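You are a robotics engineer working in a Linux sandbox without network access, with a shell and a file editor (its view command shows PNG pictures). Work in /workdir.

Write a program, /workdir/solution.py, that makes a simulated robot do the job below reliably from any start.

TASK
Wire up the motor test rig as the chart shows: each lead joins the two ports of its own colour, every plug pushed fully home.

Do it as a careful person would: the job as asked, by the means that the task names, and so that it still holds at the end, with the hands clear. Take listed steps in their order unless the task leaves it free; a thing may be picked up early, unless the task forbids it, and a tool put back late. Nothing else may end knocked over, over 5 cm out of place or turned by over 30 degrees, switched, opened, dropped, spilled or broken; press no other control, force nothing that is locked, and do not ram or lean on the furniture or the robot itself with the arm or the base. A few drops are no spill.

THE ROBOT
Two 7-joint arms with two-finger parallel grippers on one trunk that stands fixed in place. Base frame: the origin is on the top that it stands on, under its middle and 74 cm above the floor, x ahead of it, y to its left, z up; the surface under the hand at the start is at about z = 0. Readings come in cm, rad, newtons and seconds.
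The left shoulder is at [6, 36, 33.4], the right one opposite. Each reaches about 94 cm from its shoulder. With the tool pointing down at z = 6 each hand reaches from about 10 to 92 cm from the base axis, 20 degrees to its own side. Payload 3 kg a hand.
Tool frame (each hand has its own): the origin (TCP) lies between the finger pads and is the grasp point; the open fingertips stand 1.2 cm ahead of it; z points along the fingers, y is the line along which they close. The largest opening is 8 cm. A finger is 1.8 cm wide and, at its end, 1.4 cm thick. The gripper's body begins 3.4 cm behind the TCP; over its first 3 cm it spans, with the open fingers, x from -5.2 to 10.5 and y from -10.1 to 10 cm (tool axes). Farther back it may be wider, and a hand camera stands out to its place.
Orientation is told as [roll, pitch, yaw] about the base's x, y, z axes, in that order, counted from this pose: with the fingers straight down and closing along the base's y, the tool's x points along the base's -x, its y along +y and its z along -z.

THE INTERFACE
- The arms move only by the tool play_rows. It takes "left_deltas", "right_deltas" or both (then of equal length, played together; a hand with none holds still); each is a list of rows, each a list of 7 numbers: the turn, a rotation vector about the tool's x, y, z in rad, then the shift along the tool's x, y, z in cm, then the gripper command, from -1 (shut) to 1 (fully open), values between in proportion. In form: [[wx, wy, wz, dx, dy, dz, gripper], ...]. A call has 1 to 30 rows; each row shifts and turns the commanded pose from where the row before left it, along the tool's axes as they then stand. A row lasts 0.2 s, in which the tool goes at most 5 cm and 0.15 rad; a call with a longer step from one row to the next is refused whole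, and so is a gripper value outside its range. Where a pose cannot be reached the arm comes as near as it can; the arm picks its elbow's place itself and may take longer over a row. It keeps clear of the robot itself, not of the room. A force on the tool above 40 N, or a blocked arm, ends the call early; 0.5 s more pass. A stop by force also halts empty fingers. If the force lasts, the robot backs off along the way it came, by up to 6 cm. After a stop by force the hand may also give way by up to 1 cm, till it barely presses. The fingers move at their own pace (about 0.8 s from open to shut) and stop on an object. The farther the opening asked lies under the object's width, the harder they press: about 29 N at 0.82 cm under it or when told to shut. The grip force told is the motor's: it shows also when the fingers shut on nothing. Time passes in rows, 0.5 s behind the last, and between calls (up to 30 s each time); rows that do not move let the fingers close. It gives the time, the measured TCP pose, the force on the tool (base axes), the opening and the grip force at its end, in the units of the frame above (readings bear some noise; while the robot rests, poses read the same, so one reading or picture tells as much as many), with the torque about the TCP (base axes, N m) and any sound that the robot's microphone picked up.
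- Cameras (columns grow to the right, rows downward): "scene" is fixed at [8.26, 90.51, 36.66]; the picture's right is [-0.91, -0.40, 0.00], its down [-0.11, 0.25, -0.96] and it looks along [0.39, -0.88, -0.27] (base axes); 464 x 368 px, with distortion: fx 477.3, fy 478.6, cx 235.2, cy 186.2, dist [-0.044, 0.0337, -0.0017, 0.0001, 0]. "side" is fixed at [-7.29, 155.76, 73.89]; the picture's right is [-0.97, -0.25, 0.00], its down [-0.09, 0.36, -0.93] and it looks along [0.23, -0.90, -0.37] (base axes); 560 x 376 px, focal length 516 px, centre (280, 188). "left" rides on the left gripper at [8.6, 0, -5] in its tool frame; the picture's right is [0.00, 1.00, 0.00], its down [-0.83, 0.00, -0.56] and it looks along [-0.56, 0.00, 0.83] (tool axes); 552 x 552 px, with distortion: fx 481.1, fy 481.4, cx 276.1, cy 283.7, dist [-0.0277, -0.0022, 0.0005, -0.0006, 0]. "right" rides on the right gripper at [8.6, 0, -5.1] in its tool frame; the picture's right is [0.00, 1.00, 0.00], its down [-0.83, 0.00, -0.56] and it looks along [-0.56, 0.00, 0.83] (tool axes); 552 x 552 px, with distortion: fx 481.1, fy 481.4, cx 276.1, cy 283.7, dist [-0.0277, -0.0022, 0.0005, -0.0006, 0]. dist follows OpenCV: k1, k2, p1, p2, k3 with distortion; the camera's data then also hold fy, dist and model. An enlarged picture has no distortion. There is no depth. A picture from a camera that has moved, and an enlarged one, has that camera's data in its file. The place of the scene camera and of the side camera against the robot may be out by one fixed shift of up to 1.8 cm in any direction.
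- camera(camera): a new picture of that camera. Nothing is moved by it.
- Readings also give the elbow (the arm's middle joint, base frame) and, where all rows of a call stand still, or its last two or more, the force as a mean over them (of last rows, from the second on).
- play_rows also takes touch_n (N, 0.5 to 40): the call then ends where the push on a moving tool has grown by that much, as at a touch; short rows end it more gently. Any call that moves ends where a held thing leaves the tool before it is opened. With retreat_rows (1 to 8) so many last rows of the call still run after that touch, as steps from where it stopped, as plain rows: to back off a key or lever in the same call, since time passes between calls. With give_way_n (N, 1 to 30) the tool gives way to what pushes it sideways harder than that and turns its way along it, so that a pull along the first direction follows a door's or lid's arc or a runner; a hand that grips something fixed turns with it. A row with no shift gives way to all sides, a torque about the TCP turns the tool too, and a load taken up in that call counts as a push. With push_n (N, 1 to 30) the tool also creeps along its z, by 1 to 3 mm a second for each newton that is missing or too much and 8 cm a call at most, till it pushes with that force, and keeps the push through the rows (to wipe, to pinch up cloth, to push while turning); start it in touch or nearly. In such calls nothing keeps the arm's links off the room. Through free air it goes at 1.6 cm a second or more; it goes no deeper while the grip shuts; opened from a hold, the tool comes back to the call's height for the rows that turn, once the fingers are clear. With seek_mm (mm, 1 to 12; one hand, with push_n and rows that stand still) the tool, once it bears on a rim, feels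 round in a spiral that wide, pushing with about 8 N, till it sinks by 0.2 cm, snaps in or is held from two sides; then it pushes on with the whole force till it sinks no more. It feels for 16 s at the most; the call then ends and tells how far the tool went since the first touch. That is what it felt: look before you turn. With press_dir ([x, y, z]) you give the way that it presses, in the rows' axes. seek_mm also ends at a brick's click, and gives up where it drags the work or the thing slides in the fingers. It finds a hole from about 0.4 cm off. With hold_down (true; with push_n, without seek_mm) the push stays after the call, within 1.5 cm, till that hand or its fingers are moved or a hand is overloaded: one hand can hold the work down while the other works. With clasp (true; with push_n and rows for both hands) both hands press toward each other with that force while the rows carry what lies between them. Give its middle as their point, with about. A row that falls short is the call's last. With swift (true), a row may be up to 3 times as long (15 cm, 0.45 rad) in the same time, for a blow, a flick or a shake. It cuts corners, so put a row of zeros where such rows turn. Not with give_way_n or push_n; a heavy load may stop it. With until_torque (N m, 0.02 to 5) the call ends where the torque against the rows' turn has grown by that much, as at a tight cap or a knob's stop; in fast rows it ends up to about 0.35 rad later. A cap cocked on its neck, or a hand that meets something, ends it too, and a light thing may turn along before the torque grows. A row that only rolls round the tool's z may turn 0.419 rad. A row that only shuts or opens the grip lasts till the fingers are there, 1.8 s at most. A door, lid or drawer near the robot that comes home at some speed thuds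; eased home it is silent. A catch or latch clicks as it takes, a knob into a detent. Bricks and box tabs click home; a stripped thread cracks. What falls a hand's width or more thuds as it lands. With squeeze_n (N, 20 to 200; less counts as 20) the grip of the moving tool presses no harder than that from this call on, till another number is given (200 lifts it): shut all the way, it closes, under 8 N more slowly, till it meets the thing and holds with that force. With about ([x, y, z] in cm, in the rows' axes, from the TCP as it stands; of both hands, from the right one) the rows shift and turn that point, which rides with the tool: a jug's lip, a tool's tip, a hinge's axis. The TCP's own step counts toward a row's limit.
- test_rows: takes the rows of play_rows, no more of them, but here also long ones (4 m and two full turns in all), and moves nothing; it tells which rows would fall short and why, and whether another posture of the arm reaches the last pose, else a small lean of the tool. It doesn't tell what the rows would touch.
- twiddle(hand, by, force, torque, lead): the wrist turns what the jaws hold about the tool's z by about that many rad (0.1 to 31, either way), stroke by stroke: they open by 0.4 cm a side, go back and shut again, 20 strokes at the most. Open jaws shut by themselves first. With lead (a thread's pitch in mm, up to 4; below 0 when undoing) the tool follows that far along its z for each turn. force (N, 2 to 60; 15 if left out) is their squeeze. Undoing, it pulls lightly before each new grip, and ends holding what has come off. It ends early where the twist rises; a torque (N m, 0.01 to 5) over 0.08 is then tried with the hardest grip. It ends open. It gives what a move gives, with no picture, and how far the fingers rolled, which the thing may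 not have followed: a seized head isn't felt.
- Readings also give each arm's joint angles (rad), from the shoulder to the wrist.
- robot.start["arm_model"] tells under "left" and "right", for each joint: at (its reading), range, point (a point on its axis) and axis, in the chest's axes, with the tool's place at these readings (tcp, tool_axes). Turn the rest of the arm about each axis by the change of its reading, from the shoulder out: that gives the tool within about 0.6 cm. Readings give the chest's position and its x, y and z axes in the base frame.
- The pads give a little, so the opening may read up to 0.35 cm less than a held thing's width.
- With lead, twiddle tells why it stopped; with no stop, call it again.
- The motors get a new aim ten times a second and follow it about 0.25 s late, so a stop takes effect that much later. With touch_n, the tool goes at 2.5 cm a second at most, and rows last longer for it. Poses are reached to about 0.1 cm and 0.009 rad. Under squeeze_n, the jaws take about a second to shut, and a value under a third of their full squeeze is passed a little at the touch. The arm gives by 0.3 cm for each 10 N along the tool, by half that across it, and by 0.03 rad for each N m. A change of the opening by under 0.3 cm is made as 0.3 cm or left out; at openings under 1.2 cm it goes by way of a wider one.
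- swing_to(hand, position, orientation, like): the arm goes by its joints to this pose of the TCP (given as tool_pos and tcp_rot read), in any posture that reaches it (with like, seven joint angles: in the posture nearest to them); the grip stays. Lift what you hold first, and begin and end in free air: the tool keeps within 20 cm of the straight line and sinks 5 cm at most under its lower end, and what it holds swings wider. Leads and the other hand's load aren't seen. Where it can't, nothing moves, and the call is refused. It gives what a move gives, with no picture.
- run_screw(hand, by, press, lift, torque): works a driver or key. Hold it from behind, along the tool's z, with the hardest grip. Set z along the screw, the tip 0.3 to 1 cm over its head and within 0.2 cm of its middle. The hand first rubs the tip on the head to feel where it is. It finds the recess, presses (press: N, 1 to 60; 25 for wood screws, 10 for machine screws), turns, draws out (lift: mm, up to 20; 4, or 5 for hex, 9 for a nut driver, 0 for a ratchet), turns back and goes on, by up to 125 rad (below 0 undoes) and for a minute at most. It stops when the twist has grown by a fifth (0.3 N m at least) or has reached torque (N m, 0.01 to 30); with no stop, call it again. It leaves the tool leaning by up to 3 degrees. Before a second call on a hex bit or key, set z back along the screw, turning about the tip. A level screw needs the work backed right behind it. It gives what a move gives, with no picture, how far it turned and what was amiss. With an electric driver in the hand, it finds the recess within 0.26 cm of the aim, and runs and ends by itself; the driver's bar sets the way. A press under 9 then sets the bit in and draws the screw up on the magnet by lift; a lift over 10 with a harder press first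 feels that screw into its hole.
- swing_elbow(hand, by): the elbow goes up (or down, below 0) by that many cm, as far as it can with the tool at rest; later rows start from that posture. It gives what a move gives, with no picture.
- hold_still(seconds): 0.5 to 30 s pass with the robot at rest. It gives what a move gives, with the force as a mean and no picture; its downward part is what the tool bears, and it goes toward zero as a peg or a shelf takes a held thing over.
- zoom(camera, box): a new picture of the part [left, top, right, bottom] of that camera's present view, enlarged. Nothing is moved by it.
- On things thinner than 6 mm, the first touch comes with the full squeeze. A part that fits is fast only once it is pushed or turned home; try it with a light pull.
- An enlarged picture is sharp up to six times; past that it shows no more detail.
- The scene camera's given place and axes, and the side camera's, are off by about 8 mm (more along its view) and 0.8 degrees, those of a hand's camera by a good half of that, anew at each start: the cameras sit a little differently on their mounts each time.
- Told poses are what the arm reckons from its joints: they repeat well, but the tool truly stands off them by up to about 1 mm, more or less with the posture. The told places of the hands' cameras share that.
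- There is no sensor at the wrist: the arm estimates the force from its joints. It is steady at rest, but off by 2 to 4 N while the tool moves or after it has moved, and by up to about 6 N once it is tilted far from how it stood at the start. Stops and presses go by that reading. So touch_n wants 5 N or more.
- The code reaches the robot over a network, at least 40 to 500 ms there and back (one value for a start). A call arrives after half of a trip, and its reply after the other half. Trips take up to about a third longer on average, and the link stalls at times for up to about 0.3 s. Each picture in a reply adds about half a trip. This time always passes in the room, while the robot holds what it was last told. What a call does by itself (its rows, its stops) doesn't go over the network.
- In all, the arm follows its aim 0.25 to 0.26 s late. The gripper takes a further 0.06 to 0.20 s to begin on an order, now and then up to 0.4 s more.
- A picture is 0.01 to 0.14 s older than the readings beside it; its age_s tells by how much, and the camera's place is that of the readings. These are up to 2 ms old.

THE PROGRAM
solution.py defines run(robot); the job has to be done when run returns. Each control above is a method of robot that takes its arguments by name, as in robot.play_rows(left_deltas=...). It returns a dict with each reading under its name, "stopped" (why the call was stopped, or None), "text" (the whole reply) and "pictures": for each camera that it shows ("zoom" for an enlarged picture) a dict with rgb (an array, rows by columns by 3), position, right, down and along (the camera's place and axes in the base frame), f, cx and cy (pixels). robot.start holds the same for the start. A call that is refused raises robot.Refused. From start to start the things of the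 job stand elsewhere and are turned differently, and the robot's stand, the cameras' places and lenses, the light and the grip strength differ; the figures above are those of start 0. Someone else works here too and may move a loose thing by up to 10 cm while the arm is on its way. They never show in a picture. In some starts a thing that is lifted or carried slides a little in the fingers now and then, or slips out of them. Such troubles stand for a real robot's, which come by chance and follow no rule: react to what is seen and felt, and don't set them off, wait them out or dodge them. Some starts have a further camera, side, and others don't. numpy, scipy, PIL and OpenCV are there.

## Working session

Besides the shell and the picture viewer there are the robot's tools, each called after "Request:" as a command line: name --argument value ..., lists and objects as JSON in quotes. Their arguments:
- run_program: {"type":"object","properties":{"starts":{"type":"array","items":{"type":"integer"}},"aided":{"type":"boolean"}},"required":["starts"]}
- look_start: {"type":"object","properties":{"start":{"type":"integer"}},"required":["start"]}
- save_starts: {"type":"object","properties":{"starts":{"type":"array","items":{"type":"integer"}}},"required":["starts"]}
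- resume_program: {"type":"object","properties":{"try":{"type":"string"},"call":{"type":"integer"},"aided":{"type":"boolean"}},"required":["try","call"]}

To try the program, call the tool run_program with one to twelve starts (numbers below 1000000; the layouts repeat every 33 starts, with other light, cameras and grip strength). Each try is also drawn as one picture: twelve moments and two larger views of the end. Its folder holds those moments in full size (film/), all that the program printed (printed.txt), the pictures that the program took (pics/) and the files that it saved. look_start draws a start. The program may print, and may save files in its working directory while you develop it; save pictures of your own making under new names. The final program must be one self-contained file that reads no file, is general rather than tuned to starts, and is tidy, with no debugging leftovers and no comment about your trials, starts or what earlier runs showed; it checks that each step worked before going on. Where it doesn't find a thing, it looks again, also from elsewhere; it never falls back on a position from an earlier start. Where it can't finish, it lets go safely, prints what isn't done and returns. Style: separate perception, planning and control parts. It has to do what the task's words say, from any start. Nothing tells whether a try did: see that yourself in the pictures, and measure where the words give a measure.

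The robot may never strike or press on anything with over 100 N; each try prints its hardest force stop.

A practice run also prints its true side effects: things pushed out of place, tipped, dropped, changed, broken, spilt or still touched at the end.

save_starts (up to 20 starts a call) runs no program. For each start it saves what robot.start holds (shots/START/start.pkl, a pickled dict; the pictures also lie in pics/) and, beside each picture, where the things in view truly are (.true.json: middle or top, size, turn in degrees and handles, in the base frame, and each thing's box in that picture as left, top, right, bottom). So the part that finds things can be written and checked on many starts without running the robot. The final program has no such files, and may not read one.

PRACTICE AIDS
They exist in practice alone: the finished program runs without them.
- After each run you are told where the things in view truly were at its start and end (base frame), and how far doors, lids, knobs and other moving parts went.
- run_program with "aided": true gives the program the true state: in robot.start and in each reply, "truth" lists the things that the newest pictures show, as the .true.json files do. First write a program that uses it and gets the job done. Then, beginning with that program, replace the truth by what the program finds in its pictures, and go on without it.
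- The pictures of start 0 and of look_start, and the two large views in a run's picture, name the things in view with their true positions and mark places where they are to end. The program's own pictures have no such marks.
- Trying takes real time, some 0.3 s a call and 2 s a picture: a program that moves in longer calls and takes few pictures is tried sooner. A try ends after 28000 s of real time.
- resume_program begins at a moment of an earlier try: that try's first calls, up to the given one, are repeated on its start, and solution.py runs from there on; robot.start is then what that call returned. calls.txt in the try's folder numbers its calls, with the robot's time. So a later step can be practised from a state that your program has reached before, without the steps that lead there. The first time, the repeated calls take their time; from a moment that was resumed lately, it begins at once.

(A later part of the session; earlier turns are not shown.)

```bash
cd /workdir && cat src/a_geometry.py src/b_things.py src/f_room.py src/h1_hands.py src/h2_eyes.py
```

```text
import itertools
from collections import namedtuple

import cv2
import numpy as np
from scipy.optimize import least_squares
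from scipy.spatial.transform import Rotation

# =============================================================================
# Geometry (cm, rad; a pose is a 4 x 4 matrix, and most helpers take stacks)
# =============================================================================

DEG = np.pi / 180
UP = np.array([0.0, 0.0, 1.0])
TOOL_DOWN = np.diag([-1.0, 1.0, -1.0])
HANDS = ("left", "right")


class Trouble(Exception):
    """A step did not work out; the job decides how to go on."""


class NoGrasp(Trouble):
    """A lead lies so that no plug of it can be taken."""


def other(hand):
    return "left" if hand == "right" else "right"


def unit(v):
    v = np.asarray(v, float)
    return v / np.maximum(np.linalg.norm(v, axis=-1, keepdims=True), 1e-9)


def length(v):
    return np.linalg.norm(v, axis=-1)


def flat(angle):
    """The level unit vector at this angle from the base's x."""
    return np.array([np.cos(angle), np.sin(angle), 0.0])


def make_pose(position=(0, 0, 0), axes=np.eye(3)):
    pose = np.eye(4)
    pose[:3, :3], pose[:3, 3] = axes, position
    return pose


def turn(axis, angle):
    return make_pose(axes=Rotation.from_euler(axis, angle).as_matrix())


def tool_pose(position, yaw, pitch=0.0, roll=0.0):
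    """Yaw 0 has the hand's camera toward the robot; pitch over 0 lifts the camera."""
    return make_pose(position, Rotation.from_euler("xyz", [roll, pitch, yaw]).as_matrix() @ TOOL_DOWN)


def shifted(pose, by):
    pose = np.array(pose)
    pose[..., :3, 3] += by
    return pose


def tilted(pose, spin):
    """The pose turned where it stands, by a rotation vector in the base frame."""
    return make_pose(pose[:3, 3], Rotation.from_rotvec(spin).as_matrix() @ pose[:3, :3])


def backed(pose, by):
    """The pose drawn back along its own z."""
    return shifted(pose, -by * pose[..., :3, 2])


def apply(pose, points):
    return np.asarray(points, float) @ np.swapaxes(pose[..., :3, :3], -1, -2) + (
        pose[..., None, :3, 3] if np.ndim(points) > 1 else pose[..., :3, 3])


def inverse(pose):
    return np.linalg.inv(pose)


def angle_between(a, b):
    return np.arccos(np.clip(((a[..., :3, :3] * b[..., :3, :3]).sum((-1, -2)) - 1) / 2, -1, 1))


def straight(a, b, step, turn_step=0.1):
    """Poses from a (left out) to b, on a line and about one axis."""
    spin = Rotation.from_matrix(b[:3, :3] @ a[:3, :3].T).as_rotvec()
    shift = b[:3, 3] - a[:3, 3]
    count = int(np.ceil(max(length(shift) / step, length(spin) / turn_step, 1e-3)))
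    return np.array([make_pose(a[:3, 3] + s * shift, Rotation.from_rotvec(s * spin).as_matrix() @ a[:3, :3])
                     for s in np.arange(1, count + 1) / count])


def box_distance(points, low, high):
    """Signed distance from points to an axis-parallel box."""
    outside = np.maximum(np.subtract(low, points), np.subtract(points, high))
    return length(np.maximum(outside, 0)) + np.minimum(outside.max(-1), 0)
# =============================================================================
# The things of the job
# =============================================================================

CABLE_LENGTH = 22.0
DISC_RADIUS = 1.07
BLADE_WIDTH, BLADE_THICKNESS = 0.8, 0.25
COLOURS = ("orange", "yellow", "blue", "white", "black", "red")

# The ports' usual colours and their places on the rig, whose origin lies on the table.
PORTS = [("blue", (2.82, -5.94, 2.65)), ("yellow", (0, -5.94, 2.65)), ("orange", (-2.82, -5.94, 2.65)),
         ("blue", (2.82, 0, 2.65)), ("yellow", (0, 0, 2.65)), ("orange", (-2.82, 0, 2.65)),
         ("black", (2.11, 6.65, 2.65)), ("red", (-1.52, 6.65, 2.65)), ("white", (-4.84, 3.33, 2.65)),
         ("white", (-10.37, 3.02, 2.15)), ("red", (-8.57, 12.88, 2.96)), ("black", (-8.57, 15.29, 2.96))]
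PORT_PLACES = np.array([place for _, place in PORTS])

# Low and high corners of the rig's parts.
RIG_PLATE = ((-12.7, -12.2, 0), (5.2, 17.8, 0.5))
RIG_PARTS = [((-4.2, -7.2, 0), (4.2, -4.7, 2.65)),      # motor terminals
             ((-3.0, -11.4, 0), (4.1, -7.2, 4.1)),      # motor
             ((-4.4, -11.9, 0), (-2.7, -7.2, 4.5)),     # motor mount
             ((-4.3, -1.2, 0), (4.2, 7.9, 2.65)),       # controller
             ((-5.9, 1.5, 0), (-4.2, 5.1, 2.65)),       # its signal socket
             ((-2.4, 1.5, 0), (3.8, 5.2, 3.25)),        # its heat sink
             ((-11.6, 1.8, 0), (-8.9, 6.1, 2.15)),      # receiver
             ((-10.4, 11.6, 0), (3.9, 16.7, 3.1))]      # battery

CHART_WIDTH, CHART_HEIGHT, CHART_DEPTH, CHART_LEAN = 42.0, 26.5, 19.5, 25 * DEG


class PlugShape:
    """A plug's measures back from its tip. Its frame lies at the tip, with z along the pin
    and x along the wide side of a flat blade."""

    def __init__(self, colour):
        self.colour, self.keyed = colour, colour == "white"
        self.pin_colour = "black" if self.keyed else "brass"
        self.pin, self.radius = (0.92, 0.6) if self.keyed else (1.38, 0.55)
        self.pin_radius = 0.125 if self.keyed else 0.2
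        self.shoulder = self.pin + 2.47
        self.middle = (self.pin + self.shoulder) / 2
        self.neck = self.shoulder + 0.43
        self.end = self.neck + 0.43

    @staticmethod
    def points(poses, *behind):
        return apply(poses, [(0, 0, -s) for s in behind])

    def centre(self, poses):
        return apply(poses, (0, 0, -self.middle))

    def nudge(self, values):
        """A shift along the plug's x, y and z with a turn about x and y through the body's middle."""
        middle = make_pose((0, 0, -self.middle))
        return middle @ make_pose(values[:3], Rotation.from_rotvec([*values[3:], 0]).as_matrix()) @ inverse(middle)
class Room:
    """What stands around the hands. Distances have each thing's safety margin taken off."""

    def __init__(self):
        self.rig = None
        self.chart = None
        self.seated = {}        # the ports that hold a plug: the direction in which its cable leaves
        self.loops = []         # the pairs of ports that a lead joins

    def chart_distance(self, points):
        if self.chart is None:
            x, side, z = points[..., 0] - 45, -np.inf, points[..., 2]
        else:
            x, y, z = np.moveaxis(apply(inverse(self.chart), points), -1, 0)
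            side = np.abs(y) - CHART_WIDTH / 2
        face = z * np.sin(CHART_LEAN) - x * np.cos(CHART_LEAN)
        outside = np.stack(np.broadcast_arrays(face, side, z - CHART_HEIGHT), -1)
        return length(np.maximum(outside, 0)) + np.minimum(outside.max(-1), 0) - 1.0

    def rig_distance(self, points):
        if self.rig is None:
            return points[..., 2] - 6
        local = apply(inverse(self.rig), points)
        distances = [box_distance(local, *box) for box in [RIG_PLATE] + RIG_PARTS]
        distances += [box_distance(local, port, port + 3.0 * UP) - 0.6 for port in PORT_PLACES[list(self.seated)]]
        return np.min(distances, 0)

    def port(self, index):
        return apply(self.rig, PORT_PLACES[index])

    def loop_distance(self, points):
        """The distance from where the plugged leads may stand; they yield, but are best kept away from."""
        distances = [np.full(points.shape[:-1], 99.0)]
        for ports in self.loops:
            corners = np.array([self.port(port) + far * self.seated[port] for port in ports for far in (0, 6)])
            distances.append(box_distance(points, corners.min(0), corners.max(0) + 5 * UP) - 2)
        return np.min(distances, 0)

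    @staticmethod
    def fixed_distance(points):
        """The table, the robot's stand and the bounds of the work space."""
        x, y, z = np.moveaxis(points, -1, 0)
        mirrored = np.stack([x, np.abs(y), z], -1)
        return np.min([z, y + 53, 74 - x,
                       box_distance(points, (-20, -2, 0), (2, 2, 12)) - 4.5,
                       box_distance(points, (-30, 0, 0), (-3, 0, 100)) - 4.5,
                       box_distance(mirrored, (-5, 36, 0), (6, 36, 8)) - 9.0,
                       box_distance(mirrored, (6, 36, 0), (6, 36, 30)) - 8.5,
                       length(mirrored - (6, 36, 33)) - 12.0,
                       box_distance(points, (14, 41, 0), (80, 80, 3.5)),
                       box_distance(points, (14, 52, 0), (80, 80, 14)),
                       box_distance(points, (47, 41, 0), (80, 80, 27))], 0)

    def distance(self, points):
        return np.min([self.fixed_distance(points), self.chart_distance(points), self.rig_distance(points)], 0)

    def floor_height(self, points):
        """The height of the table or of the rig's plate under the points."""
        return RIG_PLATE[1][2] * (box_distance(apply(inverse(self.rig), points) * (1, 1, 0), *RIG_PLATE) < 0.02)

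    def in_sight(self, points, eye):
        """Whether nothing stands on the points or between them and the eye."""
        rays = unit(eye - points)
        return np.min([self.distance(points + d * rays) for d in np.arange(0, 5, 0.7)], 0) > -0.1


class Load:
    """A plug in a hand. Its lead either hangs free or ends in a port, the anchor."""

    HANG = 25.0
    TETHER = CABLE_LENGTH - 4.5

    def __init__(self, shape, hold, anchor=None, curl=np.zeros(3)):
        self.shape, self.hold, self.anchor = shape, hold, anchor
        self.curl = curl        # the side to which the cable tends, in the tool's axes

    def leeway(self, room, poses):
        """How far the hand may still go before the plug strikes, the cable pulls, or its free end catches."""
        tip, end = np.moveaxis(self.shape.points(poses @ self.hold, 0, self.shape.end), 1, 0)
        rows = [room.distance(tip) - 2, room.loop_distance(tip)]
        if self.anchor is not None:
            return rows + [self.TETHER - length(end - self.anchor - 3.3 * UP)]
        foot = end - 21 * UP
        return rows + [end[:, 2] - self.HANG,
                       np.min([room.rig_distance(foot), room.loop_distance(foot), room.chart_distance(foot)], 0) - 3]


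class Router:
    """Checks postures against the room and the other arm, and finds ways between them."""

    ROOMY = 1.5

    def __init__(self, start, room):
        self.arms = {hand: Arm(start, hand) for hand in HANDS}
        self.room = room
        self.random = np.random.default_rng(0)

    def room_clearance(self, hand, joints, opening, fingers=True):
        centres, radii = self.arms[hand].balls(joints, opening)
        return (self.room.distance(centres) - radii)[:, 0 if fingers else FINGER_BALLS:-1].min(1)

    @staticmethod
    def hand_clearance(distance, poses, opening):
        balls = hand_balls(opening)
        return (distance(apply(poses, balls[:, :3])) - balls[:, 3]).min(-1)

    def arm_clearance(self, hand, joints, opening, partner_joints, partner_opening, fingers=True):
        return ball_gap(*self.arms[hand].balls(joints, opening),
                        *self.arms[other(hand)].balls(partner_joints, partner_opening), fingers)

    def route(self, hand, state, goal, load=None):
        """Postures on a free way from the arm's state to the goal posture, or None.

        state gives each hand's (joints, opening)."""
        arm = self.arms[hand]
        (start, opening), (partner, partner_opening) = state[hand], state[other(hand)]

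        def measures(joints):
            poses, points, _ = arm.frames(joints)
            return np.array([self.room_clearance(hand, joints, opening) - self.ROOMY,
                             self.arm_clearance(hand, joints, opening, partner[None], partner_opening) - 2.5,
                             10 * (arm.margins(joints).min(1) - 0.12),
                             points[:, 3, 1] * arm.side - 12,
                             self.hand_clearance(self.room.loop_distance, poses, opening),
                             *(load.leeway(self.room, poses) if load else ())])

        floor = np.minimum(measures(np.array([start, goal])).min(1) - 0.15, 0)

        def faults(joints, spare=0.0):
            return length(np.maximum(floor[:, None] + spare - measures(joints), 0).T)

        ways = [joint_line(start, goal)]
        while faults(ways[-1][::4]).any() or faults(ways[-1]).any():
            if len(ways) == 40:
                ways.sort(key=lambda way: faults(way[::3]).sum())
                eased = (way for trial in ways[:4] if (way := self.eased(trial, faults)) is not None)
                return next((self.corners(arm, way, faults) for way in eased), None)
            ways.append(self.trial_way(arm, start, goal, min(len(ways) / 20, 1.0)))
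        return self.corners(arm, ways[-1], faults)

    @staticmethod
    def eased(way, faults):
        """The way bent, step by step, till it has no faults; or None."""
        share = np.linspace(0, 1, len(way))
        spare = np.tile(1.2 * np.sqrt(share * (1 - share)), 8)
        for round_ in range(30):
            probes = way + 0.01 * np.eye(8, 7, -1)[:, None]
            levels = faults(probes.reshape(-1, 7), spare).reshape(8, -1)
            slopes = (levels[1:] - levels[0]).T / 0.01
            moves = -slopes * (levels[0] / ((slopes ** 2).sum(1) + 9))[:, None]
            blend = np.exp(-((share[:, None] - share) / (0.1 + 0.1 * (round_ % 2))) ** 2) * (levels[0] + 0.01)
            moves = blend @ moves / blend.sum(1, keepdims=True) * np.minimum(8 * share * (1 - share), 1)[:, None]
            way = way + moves / max(1, np.abs(moves).max() / 0.15)
            way[1:-1] = (way[:-2] + 6 * way[1:-1] + way[2:]) / 8
            run = np.r_[0, np.cumsum(length(np.diff(way, axis=0)))]
            way = np.column_stack([np.interp(share * run[-1], run, joint) for joint in way.T])
            if not faults(way).any():
                return way
        return None

    def trial_way(self, arm, start, goal, spread):
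        """A way on which the tool keeps to a straight line but for a random bulge."""
        joints = joint_line(start, goal)
        share = np.linspace(0, 1, len(joints))[:, None]
        bulge = np.sin(np.pi * share) ** self.random.uniform(0.6, 1)
        ends = arm.poses(np.array([start, goal]))[:, :3, 3]
        detour = self.random.normal((-3, 3 * arm.side, 5), 7) * spread * self.random.uniform()
        places = ends[0] + share * (ends[1] - ends[0]) + bulge * detour
        inner = (joints + bulge * self.random.normal(0, 0.5 * spread, 7))[1:-1]
        for _ in range(4):
            goals = arm.poses(inner)
            goals[:, :3, 3] = places[1:-1]
            inner = arm.step(inner, goals, turning=0.15)[0]
        return np.vstack([start, inner, goal])

    @staticmethod
    def corners(arm, way, faults):
        """As few postures of the way as keep each swing between them short and free."""
        corners, at = [], 0
        while at < len(way) - 1:
            to = len(way) - 1
            while to > at + 1:
                if np.abs(way[to] - way[at]).max() < 1.3:
                    line = joint_line(way[at], way[to])
                    heights = arm.poses(line)[:, 2, 3]
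                    if heights.min() > min(heights[0], heights[-1]) - 3 and not faults(line).any():
                        break
                to = at + max(1, (to - at) * 4 // 5)
            corners.append(way[to])
            at = to
        return corners


def joint_line(start, goal):
    return np.linspace(start, goal, int(np.clip(np.abs(goal - start).max() / 0.04, 12, 70)))
# =============================================================================
# Control
# =============================================================================

class Hands:
    """The robot's calls, with its latest readings and the hands' commanded openings."""

    def __init__(self, robot):
        self.robot = robot
        self.reading = robot.start
        self.opening = {hand: 8.0 for hand in HANDS}
        self.pops = 0           # how often a plug was heard to come out

    def call(self, tool, **arguments):
        self.reading = getattr(self.robot, tool)(**arguments)
        self.pops += self.heard("pop")

    def pose(self, hand):
        roll, pitch, yaw = self.reading[hand + "_tcp_rot"]
        return tool_pose(self.reading[hand + "_tool_pos"], yaw, pitch, roll)

    def joints(self, hand):
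        return np.array(self.reading[hand + "_joint angles"])

    def width(self, hand):
        return self.reading[hand + "_grip_width"]

    def state(self):
        return {hand: (self.joints(hand), self.width(hand)) for hand in HANDS}

    def heard(self, sound):
        return any(line.startswith("heard") and sound in line for line in self.reading["text"].splitlines())

    def play(self, hand, poses, **options):
        """Lead the tool through the poses; tells why it was stopped, if it was."""
        steps = inverse(np.concatenate([self.pose(hand)[None], poses[:-1]])) @ poses
        rows = np.column_stack([Rotation.from_matrix(steps[:, :3, :3]).as_rotvec(), steps[:, :3, 3],
                                np.full(len(steps), self.opening[hand] / 4 - 1)])
        rows[:, :6] = rows[:, :6].round(6)
        for first in range(0, len(rows), 30):
            self.call("play_rows", **{hand + "_deltas": rows[first:first + 30].tolist()}, **options)
            if self.reading["stopped"]:
                break
        return self.reading["stopped"]

    def slide(self, hand, goal, step=2.5):
        self.trace(hand, [goal], step)

    def trace(self, hand, corners, step):
        """Go straight from corner to corner; the last has to be reached."""
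        legs = [straight(a, b, step) for a, b in zip([self.pose(hand), *corners], corners)]
        stopped, goal = self.play(hand, np.concatenate(legs)), corners[-1]
        if stopped or length((self.pose(hand) - goal)[:3, 3]) > 0.6 or angle_between(self.pose(hand), goal) > 0.06:
            raise Trouble(f"the {hand} hand did not get there ({stopped or 'out of reach'})")

    def shift(self, hand, by, step=2.5):
        self.slide(hand, shifted(self.pose(hand), by), step)

    def stand(self, hand, rows=1, **options):
        return self.play(hand, np.array([self.pose(hand)] * rows), **options)

    def fingers(self, hand, opening):
        if opening != self.opening[hand] or abs(opening - self.width(hand)) > 0.3:
            self.opening[hand] = opening
            self.stand(hand)

    def swing(self, hand, arm, joints, halvings=3):
        pose = arm.poses(joints[None])[0]
        try:
            self.call("swing_to", hand=hand, position=pose[:3, 3].tolist(), like=joints.tolist(),
                      orientation=Rotation.from_matrix(pose[:3, :3] @ TOOL_DOWN).as_euler("xyz").tolist())
        except self.robot.Refused as refusal:
            if not halvings:
                raise Trouble(f"the {hand} arm would not swing ({refusal})")
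            self.swing(hand, arm, (self.joints(hand) + joints) / 2, halvings - 1)
            self.swing(hand, arm, joints, halvings - 1)
        if self.reading["stopped"]:
            raise Trouble(f"the {hand} arm was stopped ({self.reading['stopped']})")

    def picture(self, hand):
        return self.robot.camera(camera=hand)["pictures"][hand]

    def enlarged(self, hand, box):
        return self.robot.zoom(camera=hand, box=[int(round(v)) for v in box])["pictures"]["zoom"]
class Eyes:
    """The hands' cameras, with what is known of their mounts and colours."""

    def __init__(self, hands, arms):
        self.hands, self.arms = hands, arms
        self.lenses = {hand: View(hands.reading["pictures"][hand]) for hand in HANDS}
        self.fittings = {hand: inverse(hands.pose(hand)) @ self.lenses[hand].told for hand in HANDS}
        self.mounts = {hand: np.eye(4) for hand in HANDS}
        self.palettes = dict.fromkeys(HANDS)

    def robot_balls(self, hand):
        """The hand's fingers and the other arm, which its camera may see."""
        partner, fingers = other(hand), finger_balls(self.hands.width(hand))
        centres, radii = self.arms[partner].balls(self.hands.joints(partner)[None], self.hands.width(partner))
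        return np.vstack([centres[0], apply(self.hands.pose(hand), fingers[:, :3])]), np.r_[radii, fingers[:, 3]]

    def view(self, hand):
        return View(self.hands.picture(hand), self.mounts[hand], self.robot_balls(hand), self.palettes[hand])

    def close_view(self, hand, point, size):
        """An enlarged picture of a region `size` wide around the point."""
        lens = self.lenses[hand]
        lens.pose = self.hands.pose(hand) @ self.fittings[hand] @ self.mounts[hand]
        bounds = np.array(lens.image.shape[1::-1])
        half = np.clip(lens.scale(point) * size / 2, bounds[0] / 12, bounds.min() / 2)
        middle = np.clip(lens.project(point), half, bounds - half)
        picture = self.hands.enlarged(hand, np.r_[middle - half, middle + half])
        return View(picture, self.mounts[hand], self.robot_balls(hand), self.palettes[hand])
```

```bash
cd /workdir && cat src/c_vision.py src/d1_rig.py src/d2_colours.py
```

```text
# =============================================================================
# Perception
# =============================================================================

class View:
    """A picture with its camera. mount corrects the told place of a hand's camera, and
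    balls (centres, radii) are parts of the robot that may be in the way."""

    def __init__(self, picture, mount=np.eye(4), balls=((), ()), palette=None):
        axes = np.column_stack([picture["right"], picture["down"], picture["along"]])
        self.told = make_pose(picture["position"], Rotation.from_matrix(axes).as_matrix())
        self.pose = self.told @ mount
        self.image = np.ascontiguousarray(picture["rgb"], np.float32)
        self.focal = np.array([picture["f"], picture.get("fy", picture["f"])])
        self.centre = np.array([picture["cx"], picture["cy"]])
        self.dist = picture.get("dist", (0, 0, 0, 0, 0))
        self.depth = self.ball_depths(self.local(np.reshape(balls[0], (-1, 3))), np.array(balls[1]))
        self.depth[:2] = self.depth[-2:] = self.depth[:, :2] = self.depth[:, -2:] = 0
        self.shares = palette.shares(self.image) if palette else {}

    @property
    def place(self):
        return self.pose[:3, 3]

    def local(self, points):
        return (np.asarray(points, float) - self.place) @ self.pose[:3, :3]

    def ball_depths(self, centres, radii):
        """For each pixel, the depth of the nearest ball that covers it."""
        size = self.image.shape[1::-1]
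        pixels = np.stack(np.meshgrid(*(np.arange(1.5, n, 4) for n in size)), -1)
        rays = unit(np.dstack([(pixels - self.centre) / self.focal, np.ones(pixels.shape[:2])]))
        along = rays @ centres.T
        covered = (along > 0) & (along ** 2 > (centres ** 2).sum(1) - radii ** 2)
        depths = np.min(np.where(covered, centres[:, 2], 1e3), -1, initial=1e3)
        return cv2.resize(np.float32(depths), size, interpolation=cv2.INTER_NEAREST)

    def scale(self, point):
        """Pixels to the cm at the point."""
        return self.focal[0] / max(self.local(point)[2], 1)

    def project(self, points):
        local = self.local(points)
        depth = np.maximum(local[..., 2], 1e-3)
        x, y = local[..., 0] / depth, local[..., 1] / depth
        k1, k2, p1, p2, k3 = self.dist
        r2 = np.minimum(x * x + y * y, 1.5)
        radial = 1 + r2 * (k1 + r2 * (k2 + r2 * k3))
        bent = np.stack([x * radial + 2 * p1 * x * y + p2 * (r2 + 2 * x * x),
                         y * radial + 2 * p2 * x * y + p1 * (r2 + 2 * y * y)], -1)
        return np.clip(bent * self.focal + self.centre, -1e4, 1e4)

    def shows(self, points):
        """Whether the points lie in the picture, and not behind the robot."""
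        depth = self.local(points)[..., 2]
        return (depth > 1) & (depth < self.sample(points, self.depth))

    def sample(self, points, image=None):
        """The picture's (or another image's) values where the points appear."""
        return lookup(self.image if image is None else image, self.project(points))


def lookup(image, pixels):
    places = np.asarray(pixels, np.float32).reshape(-1, 2)
    padded = np.resize(places, (len(places) // 512 + 1, 512, 2))
    values = cv2.remap(image, padded, None, cv2.INTER_LINEAR, borderMode=cv2.BORDER_REPLICATE)
    return values.reshape(-1, *image.shape[2:])[:len(places)].reshape(np.shape(pixels)[:-1] + image.shape[2:])


def ring(radius, count=40):
    return radius * np.array([flat(angle) for angle in np.arange(count) * 2 * np.pi / count])


def grid(low, high, step, height):
    """Points on a level plane; x grows with the rows and y with the columns."""
    x, y = np.meshgrid(np.arange(low[0], high[0], step), np.arange(low[1], high[1], step), indexing="ij")
    return np.stack([x, y, np.full_like(x, height, float)], -1)
def find_rig(view):
    """The rig's rough pose from the pattern of its ports, or None."""
    step, height = 0.1, PORT_PLACES[4, 2]
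    points = grid(view.place - 30, view.place + 30, step, height)
    brightness = np.log(view.sample(points).max(-1) + 15)
    rims = np.zeros(brightness.shape, np.float32)
    for inner, outer in zip(ring((DISC_RADIUS - 0.13) / step, 16), ring((DISC_RADIUS + 0.2) / step, 16)):
        rims += np.clip(moved(brightness, inner) - moved(brightness, outer), -0.2, 0.35) / (16 * 0.35)
    rims = cv2.dilate(rims * view.shows(points), np.ones((7, 7)))[::2, ::2]
    score, pose = best_placing(rims, points[::2, ::2], PORT_PLACES, np.ones(len(PORTS)), np.arange(-180, 180, 2))
    return pose if score > 0.45 else None


def find_chart(floor):
    """The pose of the chart's foot, where the bare table ends in a straight edge, or None."""
    half = CHART_WIDTH / 2
    edge, beyond = np.linspace(1 - half, half - 1, 20), [s * (half + d) for s in (-1, 1) for d in (1, 2, 3, 4)]
    spots = [(-0.5, y, 0) for y in edge] + [(0.5, y, 0) for y in edge] + [(0.7, y, 0) for y in beyond]
    weights = np.r_[np.ones(20), -np.ones(20), np.ones(8)]
    bare = cv2.blur((2 * floor.shares["table"] - 1) * floor.seen, (2, 2))[::2, ::2]
    score, pose = best_placing(bare, floor.points[::2, ::2], spots, weights, np.arange(-30, 31))
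    return pose if score > 0.55 else None


def best_placing(image, points, spots, weights, degrees):
    """The score and the pose on the table at which the spots meet the image's highest weighted mean."""
    step, best = points[1, 0, 0] - points[0, 0, 0], (-np.inf, None)
    for pose in (turn("z", yaw * DEG) for yaw in degrees):
        score = sum(w * moved(image, spot / step) for w, spot in zip(weights, apply(pose, spots))) / len(weights)
        score = cv2.blur(score, (2, 2))
        if score.max() > best[0]:
            best = (score.max(), shifted(pose, points.reshape(-1, 3)[score.argmax()] * (1, 1, 0)))
    return best


def moved(image, by):
    """The image in which each pixel holds the value found `by` (rows, columns) away."""
    return cv2.warpAffine(image, np.float32([[1, 0, -by[1]], [0, 1, -by[0]]]), image.shape[::-1])


def locate_discs(view, places, reach):
    """The middles of the ports' discs, which lie off their places by about one common shift
    within reach; NaN where a disc is not seen."""
    brightness = cv2.GaussianBlur(view.image.max(-1), (0, 0), 0.7)

    def snap(middles, reach, step):
        shifts = grid((-reach, -reach), (reach, reach), step, 0).reshape(-1, 1, 1, 3)
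        inner, outer = (view.sample(shifts + middles[:, None] + ring(DISC_RADIUS + d, 12), brightness)
                        for d in (-0.12, 0.15))
        return middles + shifts[np.clip(np.log((inner + 15) / (outer + 15)), -0.2, 0.3).sum((1, 2)).argmax(), 0]

    rays, radii = ring(1.0), DISC_RADIUS + np.linspace(-0.16, 0.16, 33)
    terms = np.column_stack([rays[:, :2], np.ones(len(rays))])
    discs = []
    for place in snap(places, reach, 0.13):
        place = snap(place[None], 0.42, 0.07)[0]
        for _ in range(2):
            drop = -np.gradient(view.sample(place + rays[:, None] * radii[:, None], brightness), axis=1)
            drop = np.maximum(drop - 0.5 * drop.max(1, keepdims=True), 0) + 1e-9
            fit, misses = robust_fit(terms, drop @ radii / drop.sum(1), 0.015)
            place = place + (*fit[:2], 0)
        good = np.mean(np.abs(misses) < 0.035) > 0.7 and view.shows(place + 1.2 * rays).all()
        discs.append(place if good else np.full(3, np.nan))
    return np.array(discs)


def robust_fit(terms, values, scale):
    """Linear least squares that heeds outliers little: the factors and what is left over."""
    weights = np.ones(len(values))
    for widening in (8, 4, 2, 1, 1, 1):
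        factors = np.linalg.lstsq(terms * weights[:, None], values * weights, rcond=None)[0]
        misses = values - terms @ factors
        weights = (1 + (misses / (scale * widening)) ** 2) ** -0.5
    return factors, misses


def small_pose(values):
    return make_pose(values[:3], Rotation.from_rotvec(values[3:]).as_matrix())


def calibrate(views, rig):
    """The camera's mount and the rig's pose that fit the ports in all views of one hand."""
    spread = np.array([0.5, 0.5, 0.5, 0.012, 0.012, 0.012, 2, 2, 0.05, 1e-3, 1e-3, 0.05])
    values = np.zeros(12)

    def places(x):
        for view in views:
            view.pose = view.told @ small_pose(x[:6])
        return apply(rig @ small_pose(x[6:]), PORT_PLACES)

    def misfit(x):
        ports = places(x)
        errors = [view.project(ports[seen]) - pixels for view, (seen, pixels) in zip(views, sightings)]
        return np.r_[np.concatenate(errors).ravel() / 3, x / spread]

    for reach in (2.6, 0.26):
        ports, sightings = places(values), []
        for view in views:
            discs = locate_discs(view, ports, reach)
            seen = np.isfinite(discs[:, 0])
            seen &= seen.sum() >= 5
            sightings.append((seen, view.project(discs[seen])))
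        if sum(seen.any() for seen, _ in sightings) < 3:
            raise Trouble("too few ports were seen")
        fit = least_squares(misfit, values, x_scale=spread, loss="soft_l1", f_scale=0.7)
        values = fit.x
    places(values)
    return small_pose(values[:6]), rig @ small_pose(values[6:])
def chroma(rgb):
    """log(R/G) and log(B/G), which shade and brightness leave nearly alone."""
    logs = np.log(rgb + 8)
    return logs[..., ::2] - logs[..., 1:2]


def lightness(rgb):
    return np.log(rgb + 8).mean(-1)


def soft_step(x):
    return 0.5 + 0.5 * np.tanh(x)


class Palette:
    """How one camera shows colours, gauged on the rig's grey plate and on the table around it."""

    HUES = {"red": (0.89, -0.11), "orange": (0.53, -0.71), "yellow": (0.09, -0.94), "blue": (-0.32, 0.68)}

    def __init__(self, view, rig):
        plate = view.sample(apply(rig, grid((-10, -10), (-6, 0), 0.5, RIG_PLATE[1][2]).reshape(-1, 3)))
        around = apply(rig, grid((-24, -20), (5, 26), 0.7, 0).reshape(-1, 3))
        table = view.sample(around[view.shows(around) & (box_distance(apply(inverse(rig), around), *RIG_PLATE) > 1)])
        self.grey = np.median(chroma(plate), 0)
        self.tints = {"grey": np.zeros(2), "table": np.median(chroma(table), 0) - self.grey, **self.HUES}
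        self.level = np.median(lightness(table))

    def port_colour(self, view, place):
        face = np.median(view.sample(place + ring(0.62)), 0)
        name = min(["grey", *self.HUES], key=lambda name: length(chroma(face) - self.grey - self.tints[name]))
        if name == "grey":
            return "white" if lightness(face) > self.level else "black"
        return name

    def shares(self, image):
        """For each colour, how far each pixel has it (0 to 1)."""
        image = cv2.GaussianBlur(image, (0, 0), 0.7)
        tint = chroma(image) - self.grey.astype(np.float32)
        clipped = soft_step((image - 245) / 5)
        fits = {}
        for name, centre in self.tints.items():
            strength = np.clip(tint @ unit(centre) / length(centre), 0.7, 1.5) if name in self.HUES else np.float32(1)
            misses = tint - strength[..., None] * np.float32(centre)
            misses[..., 0] *= 1 - clipped[..., 0] * (misses[..., 0] < 0)
            misses[..., 1] *= 1 - 0.4 * clipped[..., 1] * (misses[..., 1] > 0)
            fits[name] = 1 / (0.006 + (misses ** 2).sum(-1, dtype=np.float32)) ** 2
        total = sum(fits.values())
        shares = {name: fit / total for name, fit in fits.items()}
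        light = lightness(image) - self.level
        nearby = [cv2.GaussianBlur(cv2.resize(a, (24, 24), interpolation=cv2.INTER_AREA), (0, 0), 1.5)
                  for a in (light * shares["table"], shares["table"] + 0.03)]
        light -= cv2.resize(nearby[0] / nearby[1], light.shape[::-1])
        shares["white"] = shares["grey"] * soft_step((light + 0.05) / 0.25)
        dark = shares["table"] * soft_step((-0.55 - light) / 0.15)
        shares["black"] = shares["grey"] * soft_step((-0.3 - light) / 0.25) + dark
        shares["table"] -= dark
        shares["brass"] = shares["yellow"] + shares["orange"]
        return {name: np.float32(share) for name, share in shares.items()}


class Floor:
    """A map of the colours on the table, as they were last seen."""

    STEP = 0.2

    def __init__(self):
        self.points = grid((-6, -54), (70, 50), self.STEP, 0.2)
        self.seen = np.zeros(self.points.shape[:2], np.float32)
        self.shares = {name: 0 * self.seen for name in ("table", *COLOURS)}

    def take_in(self, view, room):
        shown = view.shows(self.points)
        points = self.points[shown]
        self.seen[shown] = 1
        beyond_rig = room.rig_distance(points) > 0.6
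        for name, share in self.shares.items():
            share[shown] = view.sample(points, view.shares[name]) * (beyond_rig | (name not in ("black", "white")))

    def forget(self, colour):
        self.shares[colour][:] = 0

    def crowding(self, colour):
        """A map of how near the other leads lie (0 to 1); what was never seen counts half."""
        leads = np.float32(sum(self.shares[name] for name in COLOURS if name != colour) > 0.55)
        leads = cv2.morphologyEx(leads, cv2.MORPH_OPEN, np.ones((2, 1))) + cv2.morphologyEx(
            leads, cv2.MORPH_OPEN, np.ones((1, 2)))
        gaps = self.STEP * cv2.distanceTransform(np.uint8(leads == 0), cv2.DIST_L2, 3)
        return np.maximum(np.clip((3.5 - gaps) / 2, 0, 1), 0.5 - 0.5 * self.seen)

    def strands(self, colour):
        """Places where a lead runs straight for a while, and the angle at which it runs."""
        share, yaws = self.shares[colour], np.arange(0, 180, 10) * DEG
        places = self.points[(share > 0.6) & (cv2.blur(share, (2, 2)) > 0.5)]
        strip = grid((-1.2, -0.9), (1.21, 0.91), 0.3, 0)
        profiles = np.array([self.sample(places[:, None, None] + apply(turn("z", yaw), strip), share).mean(1)
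                             for yaw in yaws]).reshape(len(yaws), len(places), strip.shape[1])
        scores = profiles @ np.array([-1, -0.2, 0.1, 1, 0.1, -0.2, -1])
        strands = []
        for i in np.argsort(-scores.max(0)):
            if scores[:, i].max() > 0.6 and all(length(places[i] - place) > 1.2 for place, _ in strands):
                strands.append((places[i], yaws[scores[:, i].argmax()]))
        return strands

    def sample(self, points, image):
        return lookup(image, (points - self.points[0, 0])[..., 1::-1] / self.STEP)

    def curl(self, shape, plug):
        """The level direction, square to a lying plug, in which the rest of its lead lies."""
        ahead = unit(plug[:3, 2] * (1, 1, 0))
        aside = np.cross(UP, ahead)
        spots = grid((-13, 1.2), (0, 6), 0.2, 0).reshape(-1, 3)
        sides = [self.sample(plug[:3, 3] + spots[:, :1] * ahead + side * spots[:, 1:2] * aside,
                             self.shares[shape.colour]).mean() for side in (1, -1)]
        return aside if sides[0] > sides[1] else -aside
```

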